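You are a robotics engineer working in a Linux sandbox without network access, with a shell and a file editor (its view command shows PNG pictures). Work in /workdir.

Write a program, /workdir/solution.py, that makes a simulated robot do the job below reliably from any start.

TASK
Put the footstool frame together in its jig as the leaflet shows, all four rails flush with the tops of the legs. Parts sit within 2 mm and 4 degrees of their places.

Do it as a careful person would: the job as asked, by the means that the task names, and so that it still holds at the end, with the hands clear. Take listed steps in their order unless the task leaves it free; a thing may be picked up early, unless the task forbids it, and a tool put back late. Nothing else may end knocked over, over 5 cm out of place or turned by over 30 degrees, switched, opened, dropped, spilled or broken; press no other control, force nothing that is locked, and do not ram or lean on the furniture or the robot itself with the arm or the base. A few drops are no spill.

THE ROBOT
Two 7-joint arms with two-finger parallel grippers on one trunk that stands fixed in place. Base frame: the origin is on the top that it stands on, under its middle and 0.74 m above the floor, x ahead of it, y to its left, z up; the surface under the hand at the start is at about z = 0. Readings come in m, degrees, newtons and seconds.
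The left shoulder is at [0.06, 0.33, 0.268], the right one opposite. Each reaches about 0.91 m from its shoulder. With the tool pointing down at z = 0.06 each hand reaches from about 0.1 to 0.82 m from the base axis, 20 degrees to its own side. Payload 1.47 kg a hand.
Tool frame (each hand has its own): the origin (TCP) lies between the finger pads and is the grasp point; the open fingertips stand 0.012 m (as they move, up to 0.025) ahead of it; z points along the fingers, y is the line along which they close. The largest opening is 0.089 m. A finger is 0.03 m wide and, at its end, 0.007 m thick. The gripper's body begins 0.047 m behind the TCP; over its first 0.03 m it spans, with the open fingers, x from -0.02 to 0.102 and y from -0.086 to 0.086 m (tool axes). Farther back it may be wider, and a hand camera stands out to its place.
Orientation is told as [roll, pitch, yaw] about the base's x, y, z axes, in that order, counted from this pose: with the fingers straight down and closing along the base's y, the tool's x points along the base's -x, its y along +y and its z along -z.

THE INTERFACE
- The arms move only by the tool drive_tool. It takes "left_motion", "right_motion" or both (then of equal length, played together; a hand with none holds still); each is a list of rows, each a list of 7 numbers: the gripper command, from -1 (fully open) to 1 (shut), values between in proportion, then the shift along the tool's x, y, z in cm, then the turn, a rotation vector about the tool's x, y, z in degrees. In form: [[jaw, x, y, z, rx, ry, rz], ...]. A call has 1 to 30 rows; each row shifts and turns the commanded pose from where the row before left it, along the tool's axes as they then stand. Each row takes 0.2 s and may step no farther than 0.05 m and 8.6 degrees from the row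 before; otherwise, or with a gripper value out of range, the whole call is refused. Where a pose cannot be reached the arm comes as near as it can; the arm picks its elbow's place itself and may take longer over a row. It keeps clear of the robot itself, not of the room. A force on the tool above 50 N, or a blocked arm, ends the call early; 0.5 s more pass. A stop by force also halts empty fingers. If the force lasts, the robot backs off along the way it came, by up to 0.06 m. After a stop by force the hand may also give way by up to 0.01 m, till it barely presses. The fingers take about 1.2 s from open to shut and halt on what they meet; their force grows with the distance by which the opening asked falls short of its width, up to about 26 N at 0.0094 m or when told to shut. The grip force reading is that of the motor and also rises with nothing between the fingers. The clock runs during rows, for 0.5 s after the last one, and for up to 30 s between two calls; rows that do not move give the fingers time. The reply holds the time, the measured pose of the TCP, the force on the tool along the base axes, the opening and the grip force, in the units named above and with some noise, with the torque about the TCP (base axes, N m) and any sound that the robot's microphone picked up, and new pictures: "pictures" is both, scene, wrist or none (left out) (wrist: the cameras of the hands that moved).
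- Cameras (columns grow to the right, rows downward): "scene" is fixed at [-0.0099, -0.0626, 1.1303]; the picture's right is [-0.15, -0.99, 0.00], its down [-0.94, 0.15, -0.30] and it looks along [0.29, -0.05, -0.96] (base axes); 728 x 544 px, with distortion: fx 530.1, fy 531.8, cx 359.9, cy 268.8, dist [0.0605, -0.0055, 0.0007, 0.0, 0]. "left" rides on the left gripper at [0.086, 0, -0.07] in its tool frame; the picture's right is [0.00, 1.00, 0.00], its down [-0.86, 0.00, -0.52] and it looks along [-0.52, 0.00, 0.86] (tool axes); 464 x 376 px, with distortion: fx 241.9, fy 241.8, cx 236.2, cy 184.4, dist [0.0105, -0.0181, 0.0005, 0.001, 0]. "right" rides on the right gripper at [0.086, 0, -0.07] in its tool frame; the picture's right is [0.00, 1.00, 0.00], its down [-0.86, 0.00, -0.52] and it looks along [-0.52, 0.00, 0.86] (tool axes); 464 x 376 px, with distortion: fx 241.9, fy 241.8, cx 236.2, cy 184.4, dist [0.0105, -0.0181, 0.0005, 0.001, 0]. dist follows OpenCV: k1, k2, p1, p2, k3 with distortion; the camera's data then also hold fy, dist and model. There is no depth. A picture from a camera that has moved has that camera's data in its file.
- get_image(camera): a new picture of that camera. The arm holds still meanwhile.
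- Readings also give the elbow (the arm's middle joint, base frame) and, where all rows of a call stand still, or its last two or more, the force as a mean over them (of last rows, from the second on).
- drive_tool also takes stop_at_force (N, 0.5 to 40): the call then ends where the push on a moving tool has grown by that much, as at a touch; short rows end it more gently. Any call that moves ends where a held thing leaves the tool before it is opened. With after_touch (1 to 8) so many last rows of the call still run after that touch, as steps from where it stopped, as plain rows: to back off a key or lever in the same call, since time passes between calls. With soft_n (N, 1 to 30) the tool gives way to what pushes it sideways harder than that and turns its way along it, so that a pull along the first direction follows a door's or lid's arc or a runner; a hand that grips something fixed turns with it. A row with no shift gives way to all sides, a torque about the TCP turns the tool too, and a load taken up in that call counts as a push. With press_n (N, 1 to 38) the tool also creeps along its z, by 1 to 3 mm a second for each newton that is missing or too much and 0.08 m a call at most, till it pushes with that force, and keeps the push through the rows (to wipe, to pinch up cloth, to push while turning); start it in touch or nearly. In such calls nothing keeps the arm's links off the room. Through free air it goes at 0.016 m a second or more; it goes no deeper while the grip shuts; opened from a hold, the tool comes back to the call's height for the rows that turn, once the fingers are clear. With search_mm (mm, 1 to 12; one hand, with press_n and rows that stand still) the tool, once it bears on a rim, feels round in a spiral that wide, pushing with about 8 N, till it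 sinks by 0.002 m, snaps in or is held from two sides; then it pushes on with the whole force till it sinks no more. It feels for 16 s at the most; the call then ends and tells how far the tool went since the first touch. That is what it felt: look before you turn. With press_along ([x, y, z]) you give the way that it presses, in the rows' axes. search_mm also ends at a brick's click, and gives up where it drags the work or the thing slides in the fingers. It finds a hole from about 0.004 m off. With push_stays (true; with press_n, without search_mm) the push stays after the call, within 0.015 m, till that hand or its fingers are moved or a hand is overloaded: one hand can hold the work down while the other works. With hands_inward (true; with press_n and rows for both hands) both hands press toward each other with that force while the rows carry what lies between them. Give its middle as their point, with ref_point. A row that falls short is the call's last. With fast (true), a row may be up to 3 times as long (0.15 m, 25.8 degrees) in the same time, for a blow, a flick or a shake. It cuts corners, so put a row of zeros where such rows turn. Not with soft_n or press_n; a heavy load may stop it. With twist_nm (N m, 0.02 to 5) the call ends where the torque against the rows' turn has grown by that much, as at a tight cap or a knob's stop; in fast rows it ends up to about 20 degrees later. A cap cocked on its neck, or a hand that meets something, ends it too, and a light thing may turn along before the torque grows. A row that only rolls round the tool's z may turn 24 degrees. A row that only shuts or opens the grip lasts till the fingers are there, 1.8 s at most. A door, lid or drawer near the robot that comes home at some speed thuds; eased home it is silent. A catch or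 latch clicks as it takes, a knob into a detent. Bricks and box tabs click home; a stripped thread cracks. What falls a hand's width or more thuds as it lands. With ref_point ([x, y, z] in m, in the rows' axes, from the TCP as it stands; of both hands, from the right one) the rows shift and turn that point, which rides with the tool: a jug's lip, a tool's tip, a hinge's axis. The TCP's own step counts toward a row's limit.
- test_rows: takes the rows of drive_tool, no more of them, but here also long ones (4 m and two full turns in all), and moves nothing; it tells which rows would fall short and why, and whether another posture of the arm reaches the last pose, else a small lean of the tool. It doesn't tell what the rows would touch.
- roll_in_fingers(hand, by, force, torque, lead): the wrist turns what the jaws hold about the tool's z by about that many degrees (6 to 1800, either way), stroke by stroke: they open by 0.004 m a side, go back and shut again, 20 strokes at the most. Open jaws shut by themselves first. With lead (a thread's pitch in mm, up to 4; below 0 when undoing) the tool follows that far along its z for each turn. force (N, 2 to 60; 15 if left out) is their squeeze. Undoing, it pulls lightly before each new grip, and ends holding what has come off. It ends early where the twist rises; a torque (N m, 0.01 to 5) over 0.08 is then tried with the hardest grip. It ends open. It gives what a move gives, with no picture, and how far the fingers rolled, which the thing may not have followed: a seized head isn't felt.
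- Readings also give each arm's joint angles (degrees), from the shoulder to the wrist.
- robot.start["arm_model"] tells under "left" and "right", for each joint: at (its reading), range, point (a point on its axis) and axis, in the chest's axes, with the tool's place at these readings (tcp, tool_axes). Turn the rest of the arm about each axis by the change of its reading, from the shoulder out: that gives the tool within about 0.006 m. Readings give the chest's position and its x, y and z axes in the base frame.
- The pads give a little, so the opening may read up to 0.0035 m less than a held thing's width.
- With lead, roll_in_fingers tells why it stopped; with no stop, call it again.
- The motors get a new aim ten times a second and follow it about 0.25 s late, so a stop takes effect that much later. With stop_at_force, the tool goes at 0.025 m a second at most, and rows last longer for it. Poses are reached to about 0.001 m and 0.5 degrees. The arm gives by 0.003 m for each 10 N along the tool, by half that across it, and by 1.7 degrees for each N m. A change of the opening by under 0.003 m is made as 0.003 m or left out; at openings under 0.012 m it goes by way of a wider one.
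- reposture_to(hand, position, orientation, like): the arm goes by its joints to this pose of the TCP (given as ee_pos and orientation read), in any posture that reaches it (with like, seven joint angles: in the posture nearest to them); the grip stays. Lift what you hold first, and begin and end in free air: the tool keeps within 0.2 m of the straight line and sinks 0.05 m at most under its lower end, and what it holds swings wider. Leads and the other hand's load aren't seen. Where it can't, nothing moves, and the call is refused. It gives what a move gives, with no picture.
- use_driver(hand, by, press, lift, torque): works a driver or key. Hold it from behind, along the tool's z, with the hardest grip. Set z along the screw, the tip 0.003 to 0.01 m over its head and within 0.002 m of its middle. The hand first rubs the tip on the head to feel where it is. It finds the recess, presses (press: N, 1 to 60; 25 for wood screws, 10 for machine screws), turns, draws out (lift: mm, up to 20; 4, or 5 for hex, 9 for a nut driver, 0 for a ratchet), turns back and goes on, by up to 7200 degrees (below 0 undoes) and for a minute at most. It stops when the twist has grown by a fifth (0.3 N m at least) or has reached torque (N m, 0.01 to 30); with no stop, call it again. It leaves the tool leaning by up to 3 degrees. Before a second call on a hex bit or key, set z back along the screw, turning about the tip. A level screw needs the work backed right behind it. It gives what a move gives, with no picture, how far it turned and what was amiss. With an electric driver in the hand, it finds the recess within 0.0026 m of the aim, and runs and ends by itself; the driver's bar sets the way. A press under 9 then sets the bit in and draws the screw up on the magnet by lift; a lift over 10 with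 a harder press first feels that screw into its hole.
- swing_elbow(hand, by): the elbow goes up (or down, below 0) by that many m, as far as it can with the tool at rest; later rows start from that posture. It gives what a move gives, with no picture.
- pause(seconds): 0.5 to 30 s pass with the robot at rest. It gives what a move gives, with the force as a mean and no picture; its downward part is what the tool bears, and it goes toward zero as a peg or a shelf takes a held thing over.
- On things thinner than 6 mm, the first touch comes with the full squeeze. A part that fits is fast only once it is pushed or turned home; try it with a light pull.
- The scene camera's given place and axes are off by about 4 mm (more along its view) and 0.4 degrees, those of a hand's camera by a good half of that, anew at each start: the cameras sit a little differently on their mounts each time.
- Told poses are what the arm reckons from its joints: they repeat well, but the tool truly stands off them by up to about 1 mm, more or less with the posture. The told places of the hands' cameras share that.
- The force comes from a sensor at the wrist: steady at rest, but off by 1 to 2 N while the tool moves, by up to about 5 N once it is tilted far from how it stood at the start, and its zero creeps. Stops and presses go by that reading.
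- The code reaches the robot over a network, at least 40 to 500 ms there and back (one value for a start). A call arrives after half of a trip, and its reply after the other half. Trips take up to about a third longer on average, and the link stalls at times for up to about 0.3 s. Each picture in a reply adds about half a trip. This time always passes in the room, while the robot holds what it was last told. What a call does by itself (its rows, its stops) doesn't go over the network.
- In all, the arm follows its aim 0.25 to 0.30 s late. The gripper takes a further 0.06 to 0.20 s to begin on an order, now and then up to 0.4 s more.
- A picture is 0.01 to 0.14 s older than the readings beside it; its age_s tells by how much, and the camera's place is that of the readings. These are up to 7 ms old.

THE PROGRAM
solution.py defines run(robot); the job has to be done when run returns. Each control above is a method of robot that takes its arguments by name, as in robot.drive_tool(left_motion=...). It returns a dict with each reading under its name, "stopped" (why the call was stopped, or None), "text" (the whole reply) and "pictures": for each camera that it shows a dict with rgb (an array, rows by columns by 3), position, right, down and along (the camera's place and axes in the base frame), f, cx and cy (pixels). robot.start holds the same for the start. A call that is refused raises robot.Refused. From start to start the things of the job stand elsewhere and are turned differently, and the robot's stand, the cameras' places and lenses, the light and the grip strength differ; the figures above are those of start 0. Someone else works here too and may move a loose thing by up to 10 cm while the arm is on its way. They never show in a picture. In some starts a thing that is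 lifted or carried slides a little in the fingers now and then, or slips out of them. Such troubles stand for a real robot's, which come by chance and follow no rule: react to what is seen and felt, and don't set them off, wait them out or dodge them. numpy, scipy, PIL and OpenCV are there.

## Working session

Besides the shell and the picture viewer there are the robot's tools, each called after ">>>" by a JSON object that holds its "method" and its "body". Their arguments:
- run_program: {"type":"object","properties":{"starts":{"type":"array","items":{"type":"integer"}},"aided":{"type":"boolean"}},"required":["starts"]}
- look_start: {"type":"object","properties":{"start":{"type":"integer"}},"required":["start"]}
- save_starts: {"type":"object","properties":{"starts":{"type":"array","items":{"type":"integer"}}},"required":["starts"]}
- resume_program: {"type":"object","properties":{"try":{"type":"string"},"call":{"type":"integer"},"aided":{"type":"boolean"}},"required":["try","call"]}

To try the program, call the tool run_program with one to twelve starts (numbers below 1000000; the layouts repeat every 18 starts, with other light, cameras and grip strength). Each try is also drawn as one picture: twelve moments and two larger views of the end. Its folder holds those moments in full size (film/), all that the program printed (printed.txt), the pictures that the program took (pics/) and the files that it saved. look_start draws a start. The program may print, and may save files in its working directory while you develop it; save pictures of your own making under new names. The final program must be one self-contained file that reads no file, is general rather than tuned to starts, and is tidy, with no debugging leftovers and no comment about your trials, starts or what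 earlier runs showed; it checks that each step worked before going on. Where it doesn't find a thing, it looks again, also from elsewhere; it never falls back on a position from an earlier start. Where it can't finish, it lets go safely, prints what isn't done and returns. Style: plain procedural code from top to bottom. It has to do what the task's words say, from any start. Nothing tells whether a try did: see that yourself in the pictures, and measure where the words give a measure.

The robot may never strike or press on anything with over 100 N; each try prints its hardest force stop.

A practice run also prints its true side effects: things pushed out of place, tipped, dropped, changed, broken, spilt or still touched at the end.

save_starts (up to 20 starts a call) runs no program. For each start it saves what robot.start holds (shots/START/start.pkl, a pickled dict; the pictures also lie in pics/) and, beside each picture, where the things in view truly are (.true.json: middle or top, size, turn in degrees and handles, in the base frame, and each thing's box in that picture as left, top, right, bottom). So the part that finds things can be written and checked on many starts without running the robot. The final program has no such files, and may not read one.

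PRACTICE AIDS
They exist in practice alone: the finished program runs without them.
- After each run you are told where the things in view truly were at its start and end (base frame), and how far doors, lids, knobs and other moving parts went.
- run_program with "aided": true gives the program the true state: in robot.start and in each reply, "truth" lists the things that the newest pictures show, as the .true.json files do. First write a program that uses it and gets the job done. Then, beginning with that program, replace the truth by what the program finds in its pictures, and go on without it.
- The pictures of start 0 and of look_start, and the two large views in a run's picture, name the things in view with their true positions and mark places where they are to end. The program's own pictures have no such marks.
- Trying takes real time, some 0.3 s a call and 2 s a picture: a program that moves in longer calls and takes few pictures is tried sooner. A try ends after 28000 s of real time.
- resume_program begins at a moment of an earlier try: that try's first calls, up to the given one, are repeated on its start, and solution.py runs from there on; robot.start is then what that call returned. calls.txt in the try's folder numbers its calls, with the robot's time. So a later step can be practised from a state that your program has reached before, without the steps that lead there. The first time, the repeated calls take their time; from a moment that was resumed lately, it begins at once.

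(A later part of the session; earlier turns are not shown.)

```bash
cd /workdir && cat src/1_base.py src/2_arm.py
```

```text
"""Assemble the footstool frame: legs into the jig, then the long rails, then the short rails.

Lengths are in metres, poses are 4x4 matrices in the base frame. Everything is found with the
hand cameras by fitting the edges of box models to the pictures.
"""
import itertools

import cv2
import numpy as np
from scipy import fft, ndimage
from scipy.spatial.transform import Rotation

HANDS = ("left", "right")
X, Y, Z = np.eye(3)

LEG_WIDTH, LEG_HEIGHT, SLOT = 0.040, 0.150, 0.0131
RAIL_THICK, RAIL_HEIGHT = 0.012, 0.036
RAIL_LENGTH = {"long": 0.274, "short": 0.214}
NOTCH_AT = {"long": 0.105, "short": 0.075}
JIG_TOP, POCKET_FLOOR, POCKET = 0.026, 0.012, 0.0412
FRAME_TOP = POCKET_FLOOR + LEG_HEIGHT
COUNT = {"leg": 4, "long": 2, "short": 2}
TABLE = np.array([[-0.06, -0.8], [0.78, 0.8]])
NAMES = {"leg": "legs", "long": "long rails", "short": "short rails"}


# ---------------------------------------------------------------- poses and shapes

def shift(x=0.0, y=0.0, z=0.0):
    pose = np.eye(4)
    pose[:3, 3] = x, y, z
    return pose


def turn(axis, degrees):
    pose = np.eye(4)
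    pose[:3, :3] = Rotation.from_rotvec(np.asarray(axis) * degrees, degrees=True).as_matrix()
    return pose


def twist(values):
    """A small shift in metres and turn in degrees as a pose."""
    pose = shift(*values[:3])
    pose[:3, :3] = Rotation.from_rotvec(values[3:6], degrees=True).as_matrix()
    return pose


def inv(pose):
    return np.linalg.inv(pose)


def moved(pose, points):
    """The points in the parent frame of a pose, or of each pose of a stack."""
    return points @ np.swapaxes(pose[..., :3, :3], -1, -2) + pose[..., None, :3, 3]


def raised(pose, by):
    return shift(z=by) @ pose


def heading(pose):
    return np.degrees(np.arctan2(pose[1, 0], pose[0, 0]))


def rotation_between(a, b):
    """Rotation vector in degrees from pose a to pose b, in the axes of a."""
    return Rotation.from_matrix(a[:3, :3].T @ b[:3, :3]).as_rotvec(degrees=True)


def apart(a, b):
    """Distance and angle in degrees between two poses."""
    return np.linalg.norm(a[:3, 3] - b[:3, 3]), np.linalg.norm(rotation_between(a, b))


def close(a, b, distance, degrees):
    return bool(np.all(np.less(apart(a, b), (distance, degrees))))


def squared(pose):
    """The pose turned about its origin by the least that brings one of its axes upright."""
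    up = pose[:3, np.abs(pose[2, :3]).argmax()]
    level = pose.copy()
    level[:3, :3] = Rotation.align_vectors(Z[None], np.sign(up[2]) * up[None])[0].as_matrix() @ pose[:3, :3]
    return level


def between(a, b, step, degrees):
    """Evenly spaced poses after a, up to and including b."""
    distance, angle = apart(a, b)
    count = max(1, int(np.ceil(max(distance / step, angle / degrees) - 1e-6)))
    share = np.arange(1, count + 1)[:, None] / count
    poses = np.tile(np.eye(4), (count, 1, 1))
    poses[:, :3, :3] = a[:3, :3] @ Rotation.from_rotvec(share * rotation_between(a, b), degrees=True).as_matrix()
    poses[:, :3, 3] = a[:3, 3] + share * (b[:3, 3] - a[:3, 3])
    return poses


def in_batches(function, stack, size):
    """The function's results for a long stack, worked out a few at a time to spare memory."""
    return np.concatenate([function(stack[first:first + size]) for first in range(0, len(stack), size)])


DOWN = turn(Y, 180)


def box(xs, ys, zs):
    return np.sort(np.array([xs, ys, zs], float).T, axis=0)


def inside(boxes, points):
    points = points[..., None, :]
    return ((points > boxes[:, 0]) & (points < boxes[:, 1])).all(-1).any(-1)


def skin(boxes, spacing):
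    """Points on the surface of a union of boxes."""
    points = []
    for low, high in boxes:
        axes = [np.linspace(a, b, int(np.ceil((b - a) / spacing)) + 1) for a, b in zip(low, high)]
        points.append(np.stack(np.meshgrid(*axes), -1).reshape(-1, 3))
    points = np.vstack(points)
    return points[~inside(boxes + [[[1e-5], [-1e-5]]], points)]


def make_shape(boxes, spacing):
    """A union of boxes with sample points along its edges."""
    boxes = np.array(boxes)
    cuts = [np.unique(boxes[:, :, k].round(6)) for k in range(3)]
    points, tangents, outwards, edges = [], [], [], []
    for k in range(3):
        u, v = (k + 1) % 3, (k + 2) % 3
        corners = np.array([a * np.eye(3)[u] + b * np.eye(3)[v] for a in (-1, 1) for b in (-1, 1)])
        for (start, end), a, b in itertools.product(zip(cuts[k], cuts[k][1:]), cuts[u], cuts[v]):
            middle = np.zeros(3)
            middle[[k, u, v]] = (start + end) / 2, a, b
            filled = inside(boxes, middle + 1e-4 * corners)
            if filled.sum() in (1, 3):
                count = max(4, int((end - start) / spacing))
                for along in np.linspace(start + 0.002, end - 0.002, count):
                    middle[k] = along
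                    points.append(middle.copy())
                    tangents.append(np.eye(3)[k])
                    outwards.append(-corners[filled].sum(0))
                    edges.append((k, a, b))
    bounds = np.array([boxes[:, 0].min(0), boxes[:, 1].max(0)])
    return {"boxes": boxes, "bounds": bounds, "points": np.array(points), "tangents": np.array(tangents),
            "outwards": np.array(outwards), "edge": np.unique(edges, axis=0, return_inverse=True)[1].ravel()}


def leg_shape():
    side, top = LEG_WIDTH / 2, LEG_HEIGHT / 2
    prongs = [box((a * SLOT / 2, a * side), (b * SLOT / 2, b * side), (-top, top)) for a in (-1, 1) for b in (-1, 1)]
    return make_shape([box((-side, side), (-side, side), (-top, top - RAIL_HEIGHT))] + prongs, 0.005)


def rail_shape(kind):
    """A rail as it sits in the frame: long ones with the notches up, short ones with them down."""
    end, notch, top = RAIL_LENGTH[kind] / 2, NOTCH_AT[kind], RAIL_HEIGHT / 2
    thick = (-RAIL_THICK / 2, RAIL_THICK / 2)
    spine = box((-end, end), thick, (0, -top if kind == "long" else top))
    spans = [(-end, -notch - SLOT / 2), (SLOT / 2 - notch, notch - SLOT / 2), (notch + SLOT / 2, end)]
    return make_shape([spine] + [box(span, thick, (-top, top)) for span in spans], 0.005)


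def jig_shape():
    def strips(end, pocket):
        return [(-end, -pocket - POCKET / 2), (POCKET / 2 - pocket, pocket - POCKET / 2), (pocket + POCKET / 2, end)]
    xs, ys = (-0.12, 0.12), (-0.15, 0.15)
    boxes = [box(xs, ys, (0, POCKET_FLOOR))]
    boxes += [box(strip, ys, (0, JIG_TOP)) for strip in strips(0.12, NOTCH_AT["short"])]
    boxes += [box(xs, strip, (0, JIG_TOP)) for strip in strips(0.15, NOTCH_AT["long"])]
    return make_shape(boxes, 0.005)


SHAPES = {"leg": leg_shape(), "long": rail_shape("long"), "short": rail_shape("short"), "jig": jig_shape(),
          "leaflet": make_shape([box((0, 0.003), (-0.21, 0.21), (0, 0.305))], 0.01)}
LEAFLET_LEAN = 30
LEAFLET_FOOT = box((0, 0.19), (-0.21, 0.21), (-0.005, 0.0))


def fingertip(opening):
    """How far the fingertips stand ahead of the TCP."""
    return np.sqrt(0.055 ** 2 - (opening / 2 - 0.0095) ** 2) - 0.030


def finger_boxes(opening):
    tip, pad = fingertip(opening), opening / 2
    sections = [(0.015, 0.0, 0.007, 0.0, 0.009), (0.015, 0.0, 0.013, 0.009, 0.045),
                (0.019, -0.001, 0.022, 0.045, 0.058), (0.019, -0.006, 0.046, 0.058, 0.095)]
    return np.array([box((-half, half), (side * (pad + near), side * (pad + far)), (tip - low, tip - high))
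                     for side in (-1, 1) for half, near, far, low, high in sections])


PALM = np.array([box((-0.030, 0.030), (-0.052, 0.052), (-0.080, -0.047)),
                 box((-0.055, 0.045), (-0.055, 0.055), (-0.150, -0.080)),
                 box((0.040, 0.104), (-0.015, 0.015), (-0.125, -0.052))])


# ---------------------------------------------------------------- kinematics

def arm_model(start, hand):
    """Joint axes and tool pose of an arm with all joints at zero."""
    model, chest = start["arm_model"][hand], shift(*start["chest position"])
    back, points, axes = np.eye(4), [], []
    for angle, point, axis in zip(model["at"], np.array(model["point"]), np.array(model["axis"])):
        axis = axis / np.linalg.norm(axis)
        points.append(moved(chest @ back, point[None])[0])
        axes.append(back[:3, :3] @ axis)
        back = back @ shift(*point) @ turn(axis, -angle) @ shift(*-point)
    tool = shift(*model["tcp"])
    tool[:3, :3] = Rotation.from_matrix(np.transpose(model["tool_axes"])).as_matrix()
    return {"points": np.array(points), "axes": np.array(axes), "tool": chest @ back @ tool,
            "limits": np.radians(model["range"]) + np.radians([2, -2])}


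def forward(arm, joints):
    """Tool poses, joint points and joint axes for a stack of joint vectors."""
    link = np.tile(np.eye(4), (len(joints), 1, 1))
    points, axes = [], []
    for angle, point, axis in zip(joints.T[:, :, None, None], arm["points"], arm["axes"]):
        points.append(link[:, :3, :3] @ point + link[:, :3, 3])
        axes.append(link[:, :3, :3] @ axis)
        cross = np.cross(np.eye(3), axis)
        step = np.zeros_like(link)
        step[:, :3, :3] = np.eye(3) + np.sin(angle) * cross + (1 - np.cos(angle)) * (cross @ cross)
        step[:, :3, 3] = point - step[:, :3, :3] @ point
        step[:, 3, 3] = 1
        link = link @ step
    return link @ arm["tool"], np.stack(points, 1), np.stack(axes, 1)


def postures(arm, poses, seeds=None):
    """Elbow-up joint angles for a stack of tool poses, and which of the poses they reach."""
    poses = np.array(poses)
    if seeds is None:
        wrist = poses[:, :3, 3] - 0.2 * poses[:, :3, 2] - arm["points"][0]
        seeds = np.tile([0.0, -0.2, 0.0, 2.1, 0.0, 1.2, 0.0], (len(poses), 1))
        seeds[:, 0] = np.arctan2(wrist[:, 1], wrist[:, 0]) * np.sign(arm["axes"][0, 2])
        tool, _, axes = forward(arm, seeds)
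        off = Rotation.from_matrix(poses[:, :3, :3] @ np.swapaxes(tool[:, :3, :3], 1, 2)).as_rotvec()
        seeds[:, 6] = (off * axes[:, 6]).sum(1)
    joints = np.array(seeds, float)
    ease = np.array([1, 1, 0.05, 1, 1, 1, 1])
    for _ in range(40):
        tool, points, axes = forward(arm, joints)
        off = Rotation.from_matrix(poses[:, :3, :3] @ np.swapaxes(tool[:, :3, :3], 1, 2)).as_rotvec()
        error = np.hstack([poses[:, :3, 3] - tool[:, :3, 3], 0.3 * off])
        reached = np.abs(error).max(1) < 3e-4
        if reached.all():
            break
        slopes = np.concatenate([np.cross(axes, tool[:, None, :3, 3] - points), 0.3 * axes], 2) * ease[:, None]
        step = ease * (slopes @ np.linalg.solve(np.swapaxes(slopes, 1, 2) @ slopes + 1e-4 * np.eye(6),
                                                error[..., None]))[..., 0]
        step /= np.maximum(1, np.abs(step).max(1, keepdims=True) / 0.3)
        joints = np.clip(joints + step, *arm["limits"].T)
    return joints, reached


def arm_balls(arm, joints):
    """Centres of the balls that cover an arm from its foot to its hand, for a stack of joint vectors."""
    tool, points, axes = forward(arm, joints)
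    shoulder, upper, elbow, wrist, flange = (points[:, k] for k in (0, 2, 3, 5, 6))
    tip, ahead, beside, camera = (tool[:, :3, k] for k in (3, 2, 1, 0))
    sticks = [(shoulder * [1, 1, 0.1], shoulder, 6), (shoulder - 0.07 * axes[:, 1], shoulder + 0.07 * axes[:, 1], 4),
              (shoulder, upper, 6), (elbow - 0.06 * axes[:, 3], elbow + 0.06 * axes[:, 3], 3),
              (elbow, wrist - 0.1 * axes[:, 4] * np.sign(arm["axes"][4, 2]), 6),
              (wrist - 0.05 * axes[:, 5], wrist + 0.05 * axes[:, 5], 3), (flange - 0.09 * ahead, flange, 3),
              (tip - 0.09 * ahead - 0.03 * beside, tip - 0.09 * ahead + 0.03 * beside, 2),
              (tip - 0.09 * ahead + 0.06 * camera, tip - 0.025 * ahead, 2)]
    return np.concatenate([np.linspace(a, b, count, axis=1) for a, b, count in sticks], 1)


BALL = 0.052
CLEARANCE, RELIEF_CELL = 0.03, 0.005
SHARES = np.linspace(0, 1, 41)
BASE_BALLS, HAND_BALLS = 10, -4


# ---------------------------------------------------------------- clearance

def distance_to_box(points, bounds):
    over = np.maximum(bounds[0] - points, points - bounds[1])
    return np.linalg.norm(np.maximum(over, 0), axis=-1) + np.minimum(over.max(-1), 0)


STAND = [(np.eye(4), box((-0.12, 0.09), (-0.04, 0.04), (0.06, 0.12))),
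         (np.eye(4), box((-0.05, 0.05), (-0.05, 0.05), (0.0, 0.07))),
         (shift(z=0.1) @ turn(Y, -10), box((-0.08, 0.025), (-0.04, 0.04), (0.0, 0.9)))]


def things(job, skip=()):
    """Pose and bounds of everything on the table except the parts to skip; what is not found yet gets ample room."""
    if job["jig"] is None:
        return [(np.eye(4), box((0.2, 0.8), (-0.8, 0.8), (0.0, 0.22)))]
    found = [(job["jig"], SHAPES["jig"]["bounds"])]
    if job["leaflet"] is None:
        found.append((job["jig"], box((0.22, 0.5), (-0.4, 0.4), (0.0, 0.27))))
    else:
        found.append((job["leaflet"], SHAPES["leaflet"]["bounds"]))
        found.append((job["leaflet"] @ turn(Y, -LEAFLET_LEAN), LEAFLET_FOOT))
    return found + [(part["pose"], SHAPES[part["kind"]]["bounds"]) for part in job["parts"]
                    if part["state"] != "held" and not any(part is other for other in skip)]


def obstacles(job, skip=()):
    feet = [(shift(*arm["points"][0, :2]), box((-0.1, 0.06), (-0.06, 0.06), (0, 0.012))) for arm in job["arms"].values()]
    return STAND + feet + things(job, skip)


def hand_points(opening):
    fingers = finger_boxes(opening)
    return np.vstack([skin(fingers[[0, 1, 4, 5]], 0.008), skin(fingers[[2, 3, 6, 7]], 0.014), skin(PALM, 0.025)])


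def load_points(kind, grip):
    return moved(grip, skin(SHAPES[kind]["bounds"][None], 0.012))


def room_for_points(job, hand, poses, points, skip=()):
    """For each tool pose, the least distance from points riding on the tool to the things around."""
    other = other_hand(hand)
    arm, joints = job["arms"][other], joints_of(job, other)[None]
    bodies = [(shift(*ball), np.zeros((2, 3)), BALL) for ball in arm_balls(arm, joints)[0, :HAND_BALLS]]
    bodies += [(forward(arm, joints)[0][0], bounds, 0.003) for bounds in (*PALM, *finger_boxes(opening_of(job, other)))]
    bodies += [(pose, bounds, 0.0) for pose, bounds in obstacles(job, skip)]
    cloud = moved(np.array(poses), points)
    room = cloud[..., 2].min(1) + 0.004
    centre, radius = cloud.mean(1), np.linalg.norm(points - points.mean(0), axis=1).max()
    for pose, bounds, margin in bodies:
        near = distance_to_box(moved(inv(pose), centre), bounds) < radius + margin + 0.04
        if near.any():
            room[near] = np.minimum(room[near], distance_to_box(moved(inv(pose), cloud[near]), bounds).min(1) - margin)
    return room


def room_for_arm(job, hand, joints, points):
    """For each joint vector, the least room around the links, and between the tool's points and the arm's base."""
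    arm, other = job["arms"][hand], other_hand(hand)
    balls = arm_balls(arm, joints)
    links = balls[:, BASE_BALLS:HAND_BALLS]
    room = links[..., 2].min(1) - BALL
    for pose, bounds in obstacles(job):
        room = np.minimum(room, distance_to_box(moved(inv(pose), links), bounds).min(1) - BALL)
    others = arm_balls(job["arms"][other], joints_of(job, other)[None])[0]
    room = np.minimum(room, np.linalg.norm(links[:, :, None] - others, axis=3).min((1, 2)) - 2 * BALL - 0.01)
    cloud = moved(forward(arm, joints)[0], points[::3])
    own = np.linalg.norm(cloud[:, :, None] - balls[:, None, :BASE_BALLS], axis=3).min((1, 2)) - BALL
    return np.minimum(room, own)


def riders(job, hand):
    """Points of the hand as it is now, and of what it holds."""
    points = hand_points(max(opening_of(job, hand), 0.01))
    load = job["load"][hand]
    return points if load is None else np.vstack([points, load_points(load["kind"], load["grip"])])


def polyline(poses, step=0.015, degrees=6):
    return np.concatenate([[poses[0]]] + [between(a, b, step, degrees) for a, b in zip(poses, poses[1:])])


def relief(job, hand):
    """For each cell of the table, the height that a hand and its load have to keep over it: with a narrow berth
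    round things, and with a wide one."""
    heights = np.zeros(np.ceil((TABLE[1] - TABLE[0]) / RELIEF_CELL).astype(int), np.float32)
    for pose, bounds in things(job, [job["load"][hand]]):
        points = moved(pose, skin(bounds[None], 0.008))
        np.maximum.at(heights, cells_of(points, heights), points[:, 2])
    heights = [cv2.dilate(heights, cv2.getStructuringElement(cv2.MORPH_ELLIPSE, (size, size))) for size in (3, 9)]
    return np.maximum(heights, FRAME_TOP if job["load"][hand] is None else 0) + CLEARANCE


def cells_of(points, heights):
    cells = ((points[..., :2] - TABLE[0]) / RELIEF_CELL).astype(int).clip(0, np.subtract(heights.shape[-2:], 1))
    return cells[..., 0], cells[..., 1]


def least_level(heights, ways, points):
    """How high the TCP has to be along ways for the points on the tool to stay over the relief. Near the ends of
    a way the narrow berth will do."""
    cloud, places = moved(ways, points), ways[..., :2, 3]
    wide = np.minimum(*(np.linalg.norm(places - places[..., [k], :], axis=-1) for k in (0, -1))) > 0.04
    return ways[..., 2, 3] + (heights[(wide[..., None].astype(int), *cells_of(cloud, heights))] - cloud[..., 2]).max(-1)


def ways_across(job, hand, start, goal, points):
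    """Lines of poses from over the start to over the goal, the best first. An empty hand goes over everything;
    a load is carried low and level, round tall things rather than over them."""
    arm, load, heights = job["arms"][hand], job["load"][hand], relief(job, hand)
    ends = np.array([start, goal])
    ends[:, 2, 3] = np.maximum(ends[:, 2, 3], least_level(heights, ends, points))
    joints, reached = postures(arm, ends)
    if not reached.all():
        return []
    swing = forward(arm, np.linspace(joints[0], joints[1], len(SHARES)))[0]
    swing[[0, -1]] = ends
    straight = swing.copy()
    straight[:, :3, 3] = np.linspace(ends[0, :3, 3], ends[1, :3, 3], len(SHARES))
    ways = np.array([straight, swing])
    if load is None:
        ways[..., 2, 3] = np.maximum(straight[:, 2, 3], humped(least_level(heights, ways, points)))
        return ways
    ways = np.concatenate([ways, bent_ways(straight)])
    levels = in_batches(lambda some: least_level(heights, some, points[::3]), ways, 20)
    ways[..., 2, 3] = np.maximum(ends[:, 2, 3].min(), humped(levels))
    ways[:, [0, -1]] = ends
    cloud = moved(ways, moved(load["grip"], skin(SHAPES[load["kind"]]["bounds"][None], 0.05)))
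    lengths = np.linalg.norm(np.diff(cloud, axis=1), axis=3).max(2)
    gaps = [distance_to_box(moved(inv(pose), cloud), bounds) for pose, bounds in STAND]
    gaps += [np.linalg.norm(cloud[..., :2] - one["points"][0, :2], axis=3) - 0.075 for one in job["arms"].values()]
    crowding = np.maximum(0, 0.02 - np.min(gaps, axis=(0, 3))).sum(1)
    order = np.argsort((lengths * (0.04 + cloud[:, 1:, :, 2].min(2))).sum(1) + crowding)
    return ways[list(dict.fromkeys([*order[:6], *order[6:60:15], 0, 1]))]


def bent_ways(way):
    """Variants of a way that bend aside and do their turn, about the vertical, early, late or throughout."""
    turns = Rotation.from_matrix(way[:, :3, :3])
    yaw = (turns[1:] * turns[:-1].inv()).as_rotvec()[:, 2].sum()
    whole = (turns[-1] * turns[0].inv()).as_quat()
    yaw += (2 * np.arctan2(whole[2], whole[3]) - yaw + np.pi) % (2 * np.pi) - np.pi
    tilt = (Rotation.from_rotvec(-yaw * Z) * turns[-1] * turns[0].inv()).as_rotvec()
    bends = np.column_stack([3 * SHARES * (1 - SHARES) ** 2, 3 * SHARES ** 2 * (1 - SHARES)])
    ways = np.array([way] * 400)
    ways[:, :, :2, 3] += bends @ np.random.default_rng(0).normal(0, 0.13, (len(ways), 2, 2))
    for k, (begin, end) in enumerate(((0, 1), (0, 0.5), (0.2, 0.7), (0.5, 1))):
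        done = np.clip((SHARES[:, None] - begin) / (end - begin), 0, 1)
        ways[k::4, :, :3, :3] = (Rotation.from_rotvec(done * yaw * Z) * Rotation.from_rotvec(done * tilt) * turns[0]).as_matrix()
    return ways


def humped(levels):
    """The lowest profiles over these levels that rise once and fall once."""
    levels = ndimage.maximum_filter1d(levels, 3)
    return np.minimum(np.maximum.accumulate(levels, -1), np.maximum.accumulate(levels[..., ::-1], -1)[..., ::-1])


def plan_route(job, hand, start, goal):
    """Waypoints to the goal: up as little as needed, across, and down. None if there is no clear way."""
    arm, points, skip = job["arms"][hand], riders(job, hand), [job["load"][hand]]
    end_room = room_for_points(job, hand, [start, goal], points, skip)
    end_room = np.minimum(np.minimum(end_room, 0.02) * 0.6, [end_room[0], np.inf]) - 0.001
    ways = list(ways_across(job, hand, start, goal, points))
    if np.linalg.norm((start - goal)[:2, 3]) < 0.03 and apart(start, goal)[1] < 10:
        level = max(start[2, 3], goal[2, 3])
        ways.insert(0, np.array([raised(pose, level - pose[2, 3]) for pose in (start, goal)]))
    for more, way in itertools.product((0.0, 0.03, 0.07, 0.12, 0.19, 0.28), ways):
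        across = list(raised(way, more))
        path = polyline([start] + across + [goal])
        from_ends = np.linalg.norm(path[:, None, :2, 3] - [start[:2, 3], goal[:2, 3]], axis=2)
        wanted = np.minimum(0.012, (end_room + 0.3 * from_ends).min(1))
        if (room_for_points(job, hand, path, points, skip) < wanted).any():
            continue
        along, reached = postures(arm, path[::2])
        if reached.all() and np.abs(np.diff(along, axis=0)).max(initial=0) < 0.8 \
                and room_for_arm(job, hand, along, points).min() > 0.004:
            return thinned(across) + [goal]
    return None


def thinned(poses):
    """The poses of a line without those that lie on the straight way between their neighbours."""
    kept, first = [poses[0]], 0
    for last in range(2, len(poses)):
        line = between(poses[first], poses[last], 0.002, 1)
        if not all(close(line[np.abs(line - pose).sum((1, 2)).argmin()], pose, 0.003, 2) for pose in poses[first + 1:last]):
            first = last - 1
            kept.append(poses[first])
    return kept + [poses[-1]]


# ---------------------------------------------------------------- moving

def other_hand(hand):
    return HANDS[hand == "left"]


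def tool_of(job, hand):
    pose = shift(*job["reading"][hand + "_ee_pos"])
    pose[:3, :3] = Rotation.from_euler("xyz", job["reading"][hand + "_orientation"], degrees=True).as_matrix()
    return pose @ DOWN


def joints_of(job, hand):
    return np.radians(job["reading"][hand + "_joint angles"])


def opening_of(job, hand):
    return job["reading"][hand + "_gripper_width"]


def force_of(job, hand):
    return np.array(job["reading"][hand + "_wrist_force"])


def rows_along(path, jaw):
    return [[float(value) for value in (jaw, *100 * (inv(a) @ b)[:3, 3], *rotation_between(a, b))]
            for a, b in zip(path, path[1:])]


def take_reading(job, hand, reply, path):
    """Keep the reply to a move and work out where on its path the commanded pose is; returns whether it arrived."""
    job["reading"] = reply
    tool, aim = tool_of(job, hand), path[-1]
    arrived = not reply["stopped"] and close(tool, aim, 0.004, 1.5)
    if not arrived:
        note('not arrived', hand, np.round(apart(tool, aim), 4), reply["stopped"])  # dev
        line = polyline(path, 0.0005, 1)
        aim = line[np.linalg.norm(line[:, :3, 3] - tool[:3, 3], axis=1).argmin()]
    drift = np.append((inv(aim) @ tool)[:3, 3], rotation_between(aim, tool))
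    job["aim"][hand] = aim @ twist(0.3 * drift) if arrived or close(tool, aim, 0.0012, 0.5) else tool
    return arrived


def drive(job, hand, waypoints, step=0.04, degrees=7.0, **options):
    """Move the tool through the waypoints; returns whether it arrived."""
    poses = [job["aim"][hand]]
    for waypoint in waypoints:
        if waypoint is waypoints[-1] or not close(poses[-1], waypoint, 0.002, 0.5):
            poses += list(between(poses[-1], waypoint, step, degrees))
    for first in range(1, len(poses), 30):
        path = [job["aim"][hand]] + poses[first:first + 30]
        reply = job["robot"].drive_tool(**{hand + "_motion": rows_along(path, job["jaw"][hand])}, **options)
        if not take_reading(job, hand, reply, path):
            return False
    return True


def nudge(job, hand, change):
    """Make a small change of pose. The arm leaves out very small moves, so it is made on a short way up and down."""
    goal = change @ job["aim"][hand]
    return drive(job, hand, [raised(goal, 0.003), goal], step=0.001, degrees=1, stop_at_force=5)


def in_reach(job, hand, waypoints):
    """Ask the robot whether it can follow the waypoints from where it stands."""
    rows = rows_along(polyline([job["aim"][hand]] + list(waypoints), 0.5, 90), job["jaw"][hand])
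    try:
        text = job["robot"].test_rows(**{hand + "_motion": rows[:30]})["text"]
        if "short" in text: note('out of reach', hand, text)  # dev
        return "short" not in text
    except job["robot"].Refused:
        return False


def set_jaw(job, hand, opening):
    """Open the fingers to a width; an opening of zero grips."""
    job["jaw"][hand] = float(np.clip(1 - 2 * opening / 0.0888, -1, 1))
    job["reading"] = job["robot"].drive_tool(**{hand + "_motion": [[job["jaw"][hand], 0, 0, 0, 0, 0, 0]]})


def reposture(job, hand, goal):
    """Go by the joints to the elbow-up posture for a pose; both ends must be high in free air."""
    joints, reached = postures(job["arms"][hand], [goal])
    if not reached[0]:
        return False
    orientation = Rotation.from_matrix((goal @ DOWN)[:3, :3]).as_euler("xyz", degrees=True)
    try:
        reply = job["robot"].reposture_to(hand=hand, position=goal[:3, 3].tolist(), orientation=orientation.tolist(),
                                          like=np.degrees(joints[0]).tolist())
    except job["robot"].Refused:
        return False
    return take_reading(job, hand, reply, [goal])


def ease_elbow(job, hand):
    """Bring the elbow back up to the posture that the plans reckon with, the tool staying where it is."""
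    if abs(np.degrees(joints_of(job, hand)[2])) > 15:
        before = np.degrees(joints_of(job, hand))  # dev
        try:
            take_reading(job, hand, job["robot"].swing_elbow(hand=hand, by=0.1), [job["aim"][hand]])
        except job["robot"].Refused:
            pass
        note('elbow', before, np.degrees(joints_of(job, hand)), np.round(apart(tool_of(job, hand), job["aim"][hand]), 4))  # dev


def follow_route(job, hand, goal):
    route = plan_route(job, hand, job["aim"][hand], goal)
    step = 0.04 if job["load"][hand] is None else 0.025
    if route is None: note('no route', hand, show(job["aim"][hand]), show(goal))  # dev
    if route is None or not in_reach(job, hand, route[:-1]) or not drive(job, hand, route[:-1], step):
        return False
    ease_elbow(job, hand)
    return close(route[-2], goal, 1e-4, 0.01) or in_reach(job, hand, [goal]) and drive(job, hand, [goal], step)


def side_step(job, hand):
    """Move a load level, out from under whatever keeps it from rising; returns whether there was need and room."""
    start, points = job["aim"][hand], riders(job, hand)
    asides = [turn(Z, yaw)[:2, 0] * distance for distance in (0.0, 0.025, 0.05, 0.08) for yaw in range(0, 360, 30)]
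    ways = [polyline([start, shift(*aside) @ start, shift(*aside, 0.12) @ start])[1:] for aside in asides]
    rooms = np.array([room_for_points(job, hand, way, points, [job["load"][hand]]).min() for way in ways])
    best = (np.minimum(rooms, 0.015) - 0.05 * np.linalg.norm(asides, axis=1)).argmax()
    note('side step', asides[best], rooms[0], rooms[best])  # dev
    return rooms[best] > max(0.002, rooms[0]) and drive(job, hand, [shift(*asides[best]) @ start], step=0.005, stop_at_force=6)


def travel(job, hand, goal):
    """Go to a pose clear of everything known, if need be by way of a place high in front; returns whether it arrived."""
    if follow_route(job, hand, goal):
        return True
    if not job["reading"]["stopped"] and job["load"][hand] and side_step(job, hand) and follow_route(job, hand, goal):
        return True
    if job["reading"]["stopped"]:
        return False
    for swing, spin in itertools.product((20, -20), (0, 90, -90)):
        hub = pose_by_base(job, hand, swing, 0.36, 0.42, spin)
        note('hub', hand, swing, spin)  # dev
        if plan_route(job, hand, hub, goal) is not None and follow_route(job, hand, hub):
            return follow_route(job, hand, goal)
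    return False


def pose_by_base(job, hand, swing, radius, height, spin=0.0, lean=0.0):
    """A tool pose told from the arm's own base; swing is toward the other arm, spin 0 has the camera outermost."""
    base = job["arms"][hand]["points"][0]
    inward = -np.sign(base[1])
    return (shift(*base[:2]) @ turn(Z, inward * swing) @ shift(radius, 0, height) @ turn(Z, 180 + inward * spin)
            @ turn(Y, lean) @ DOWN)
```

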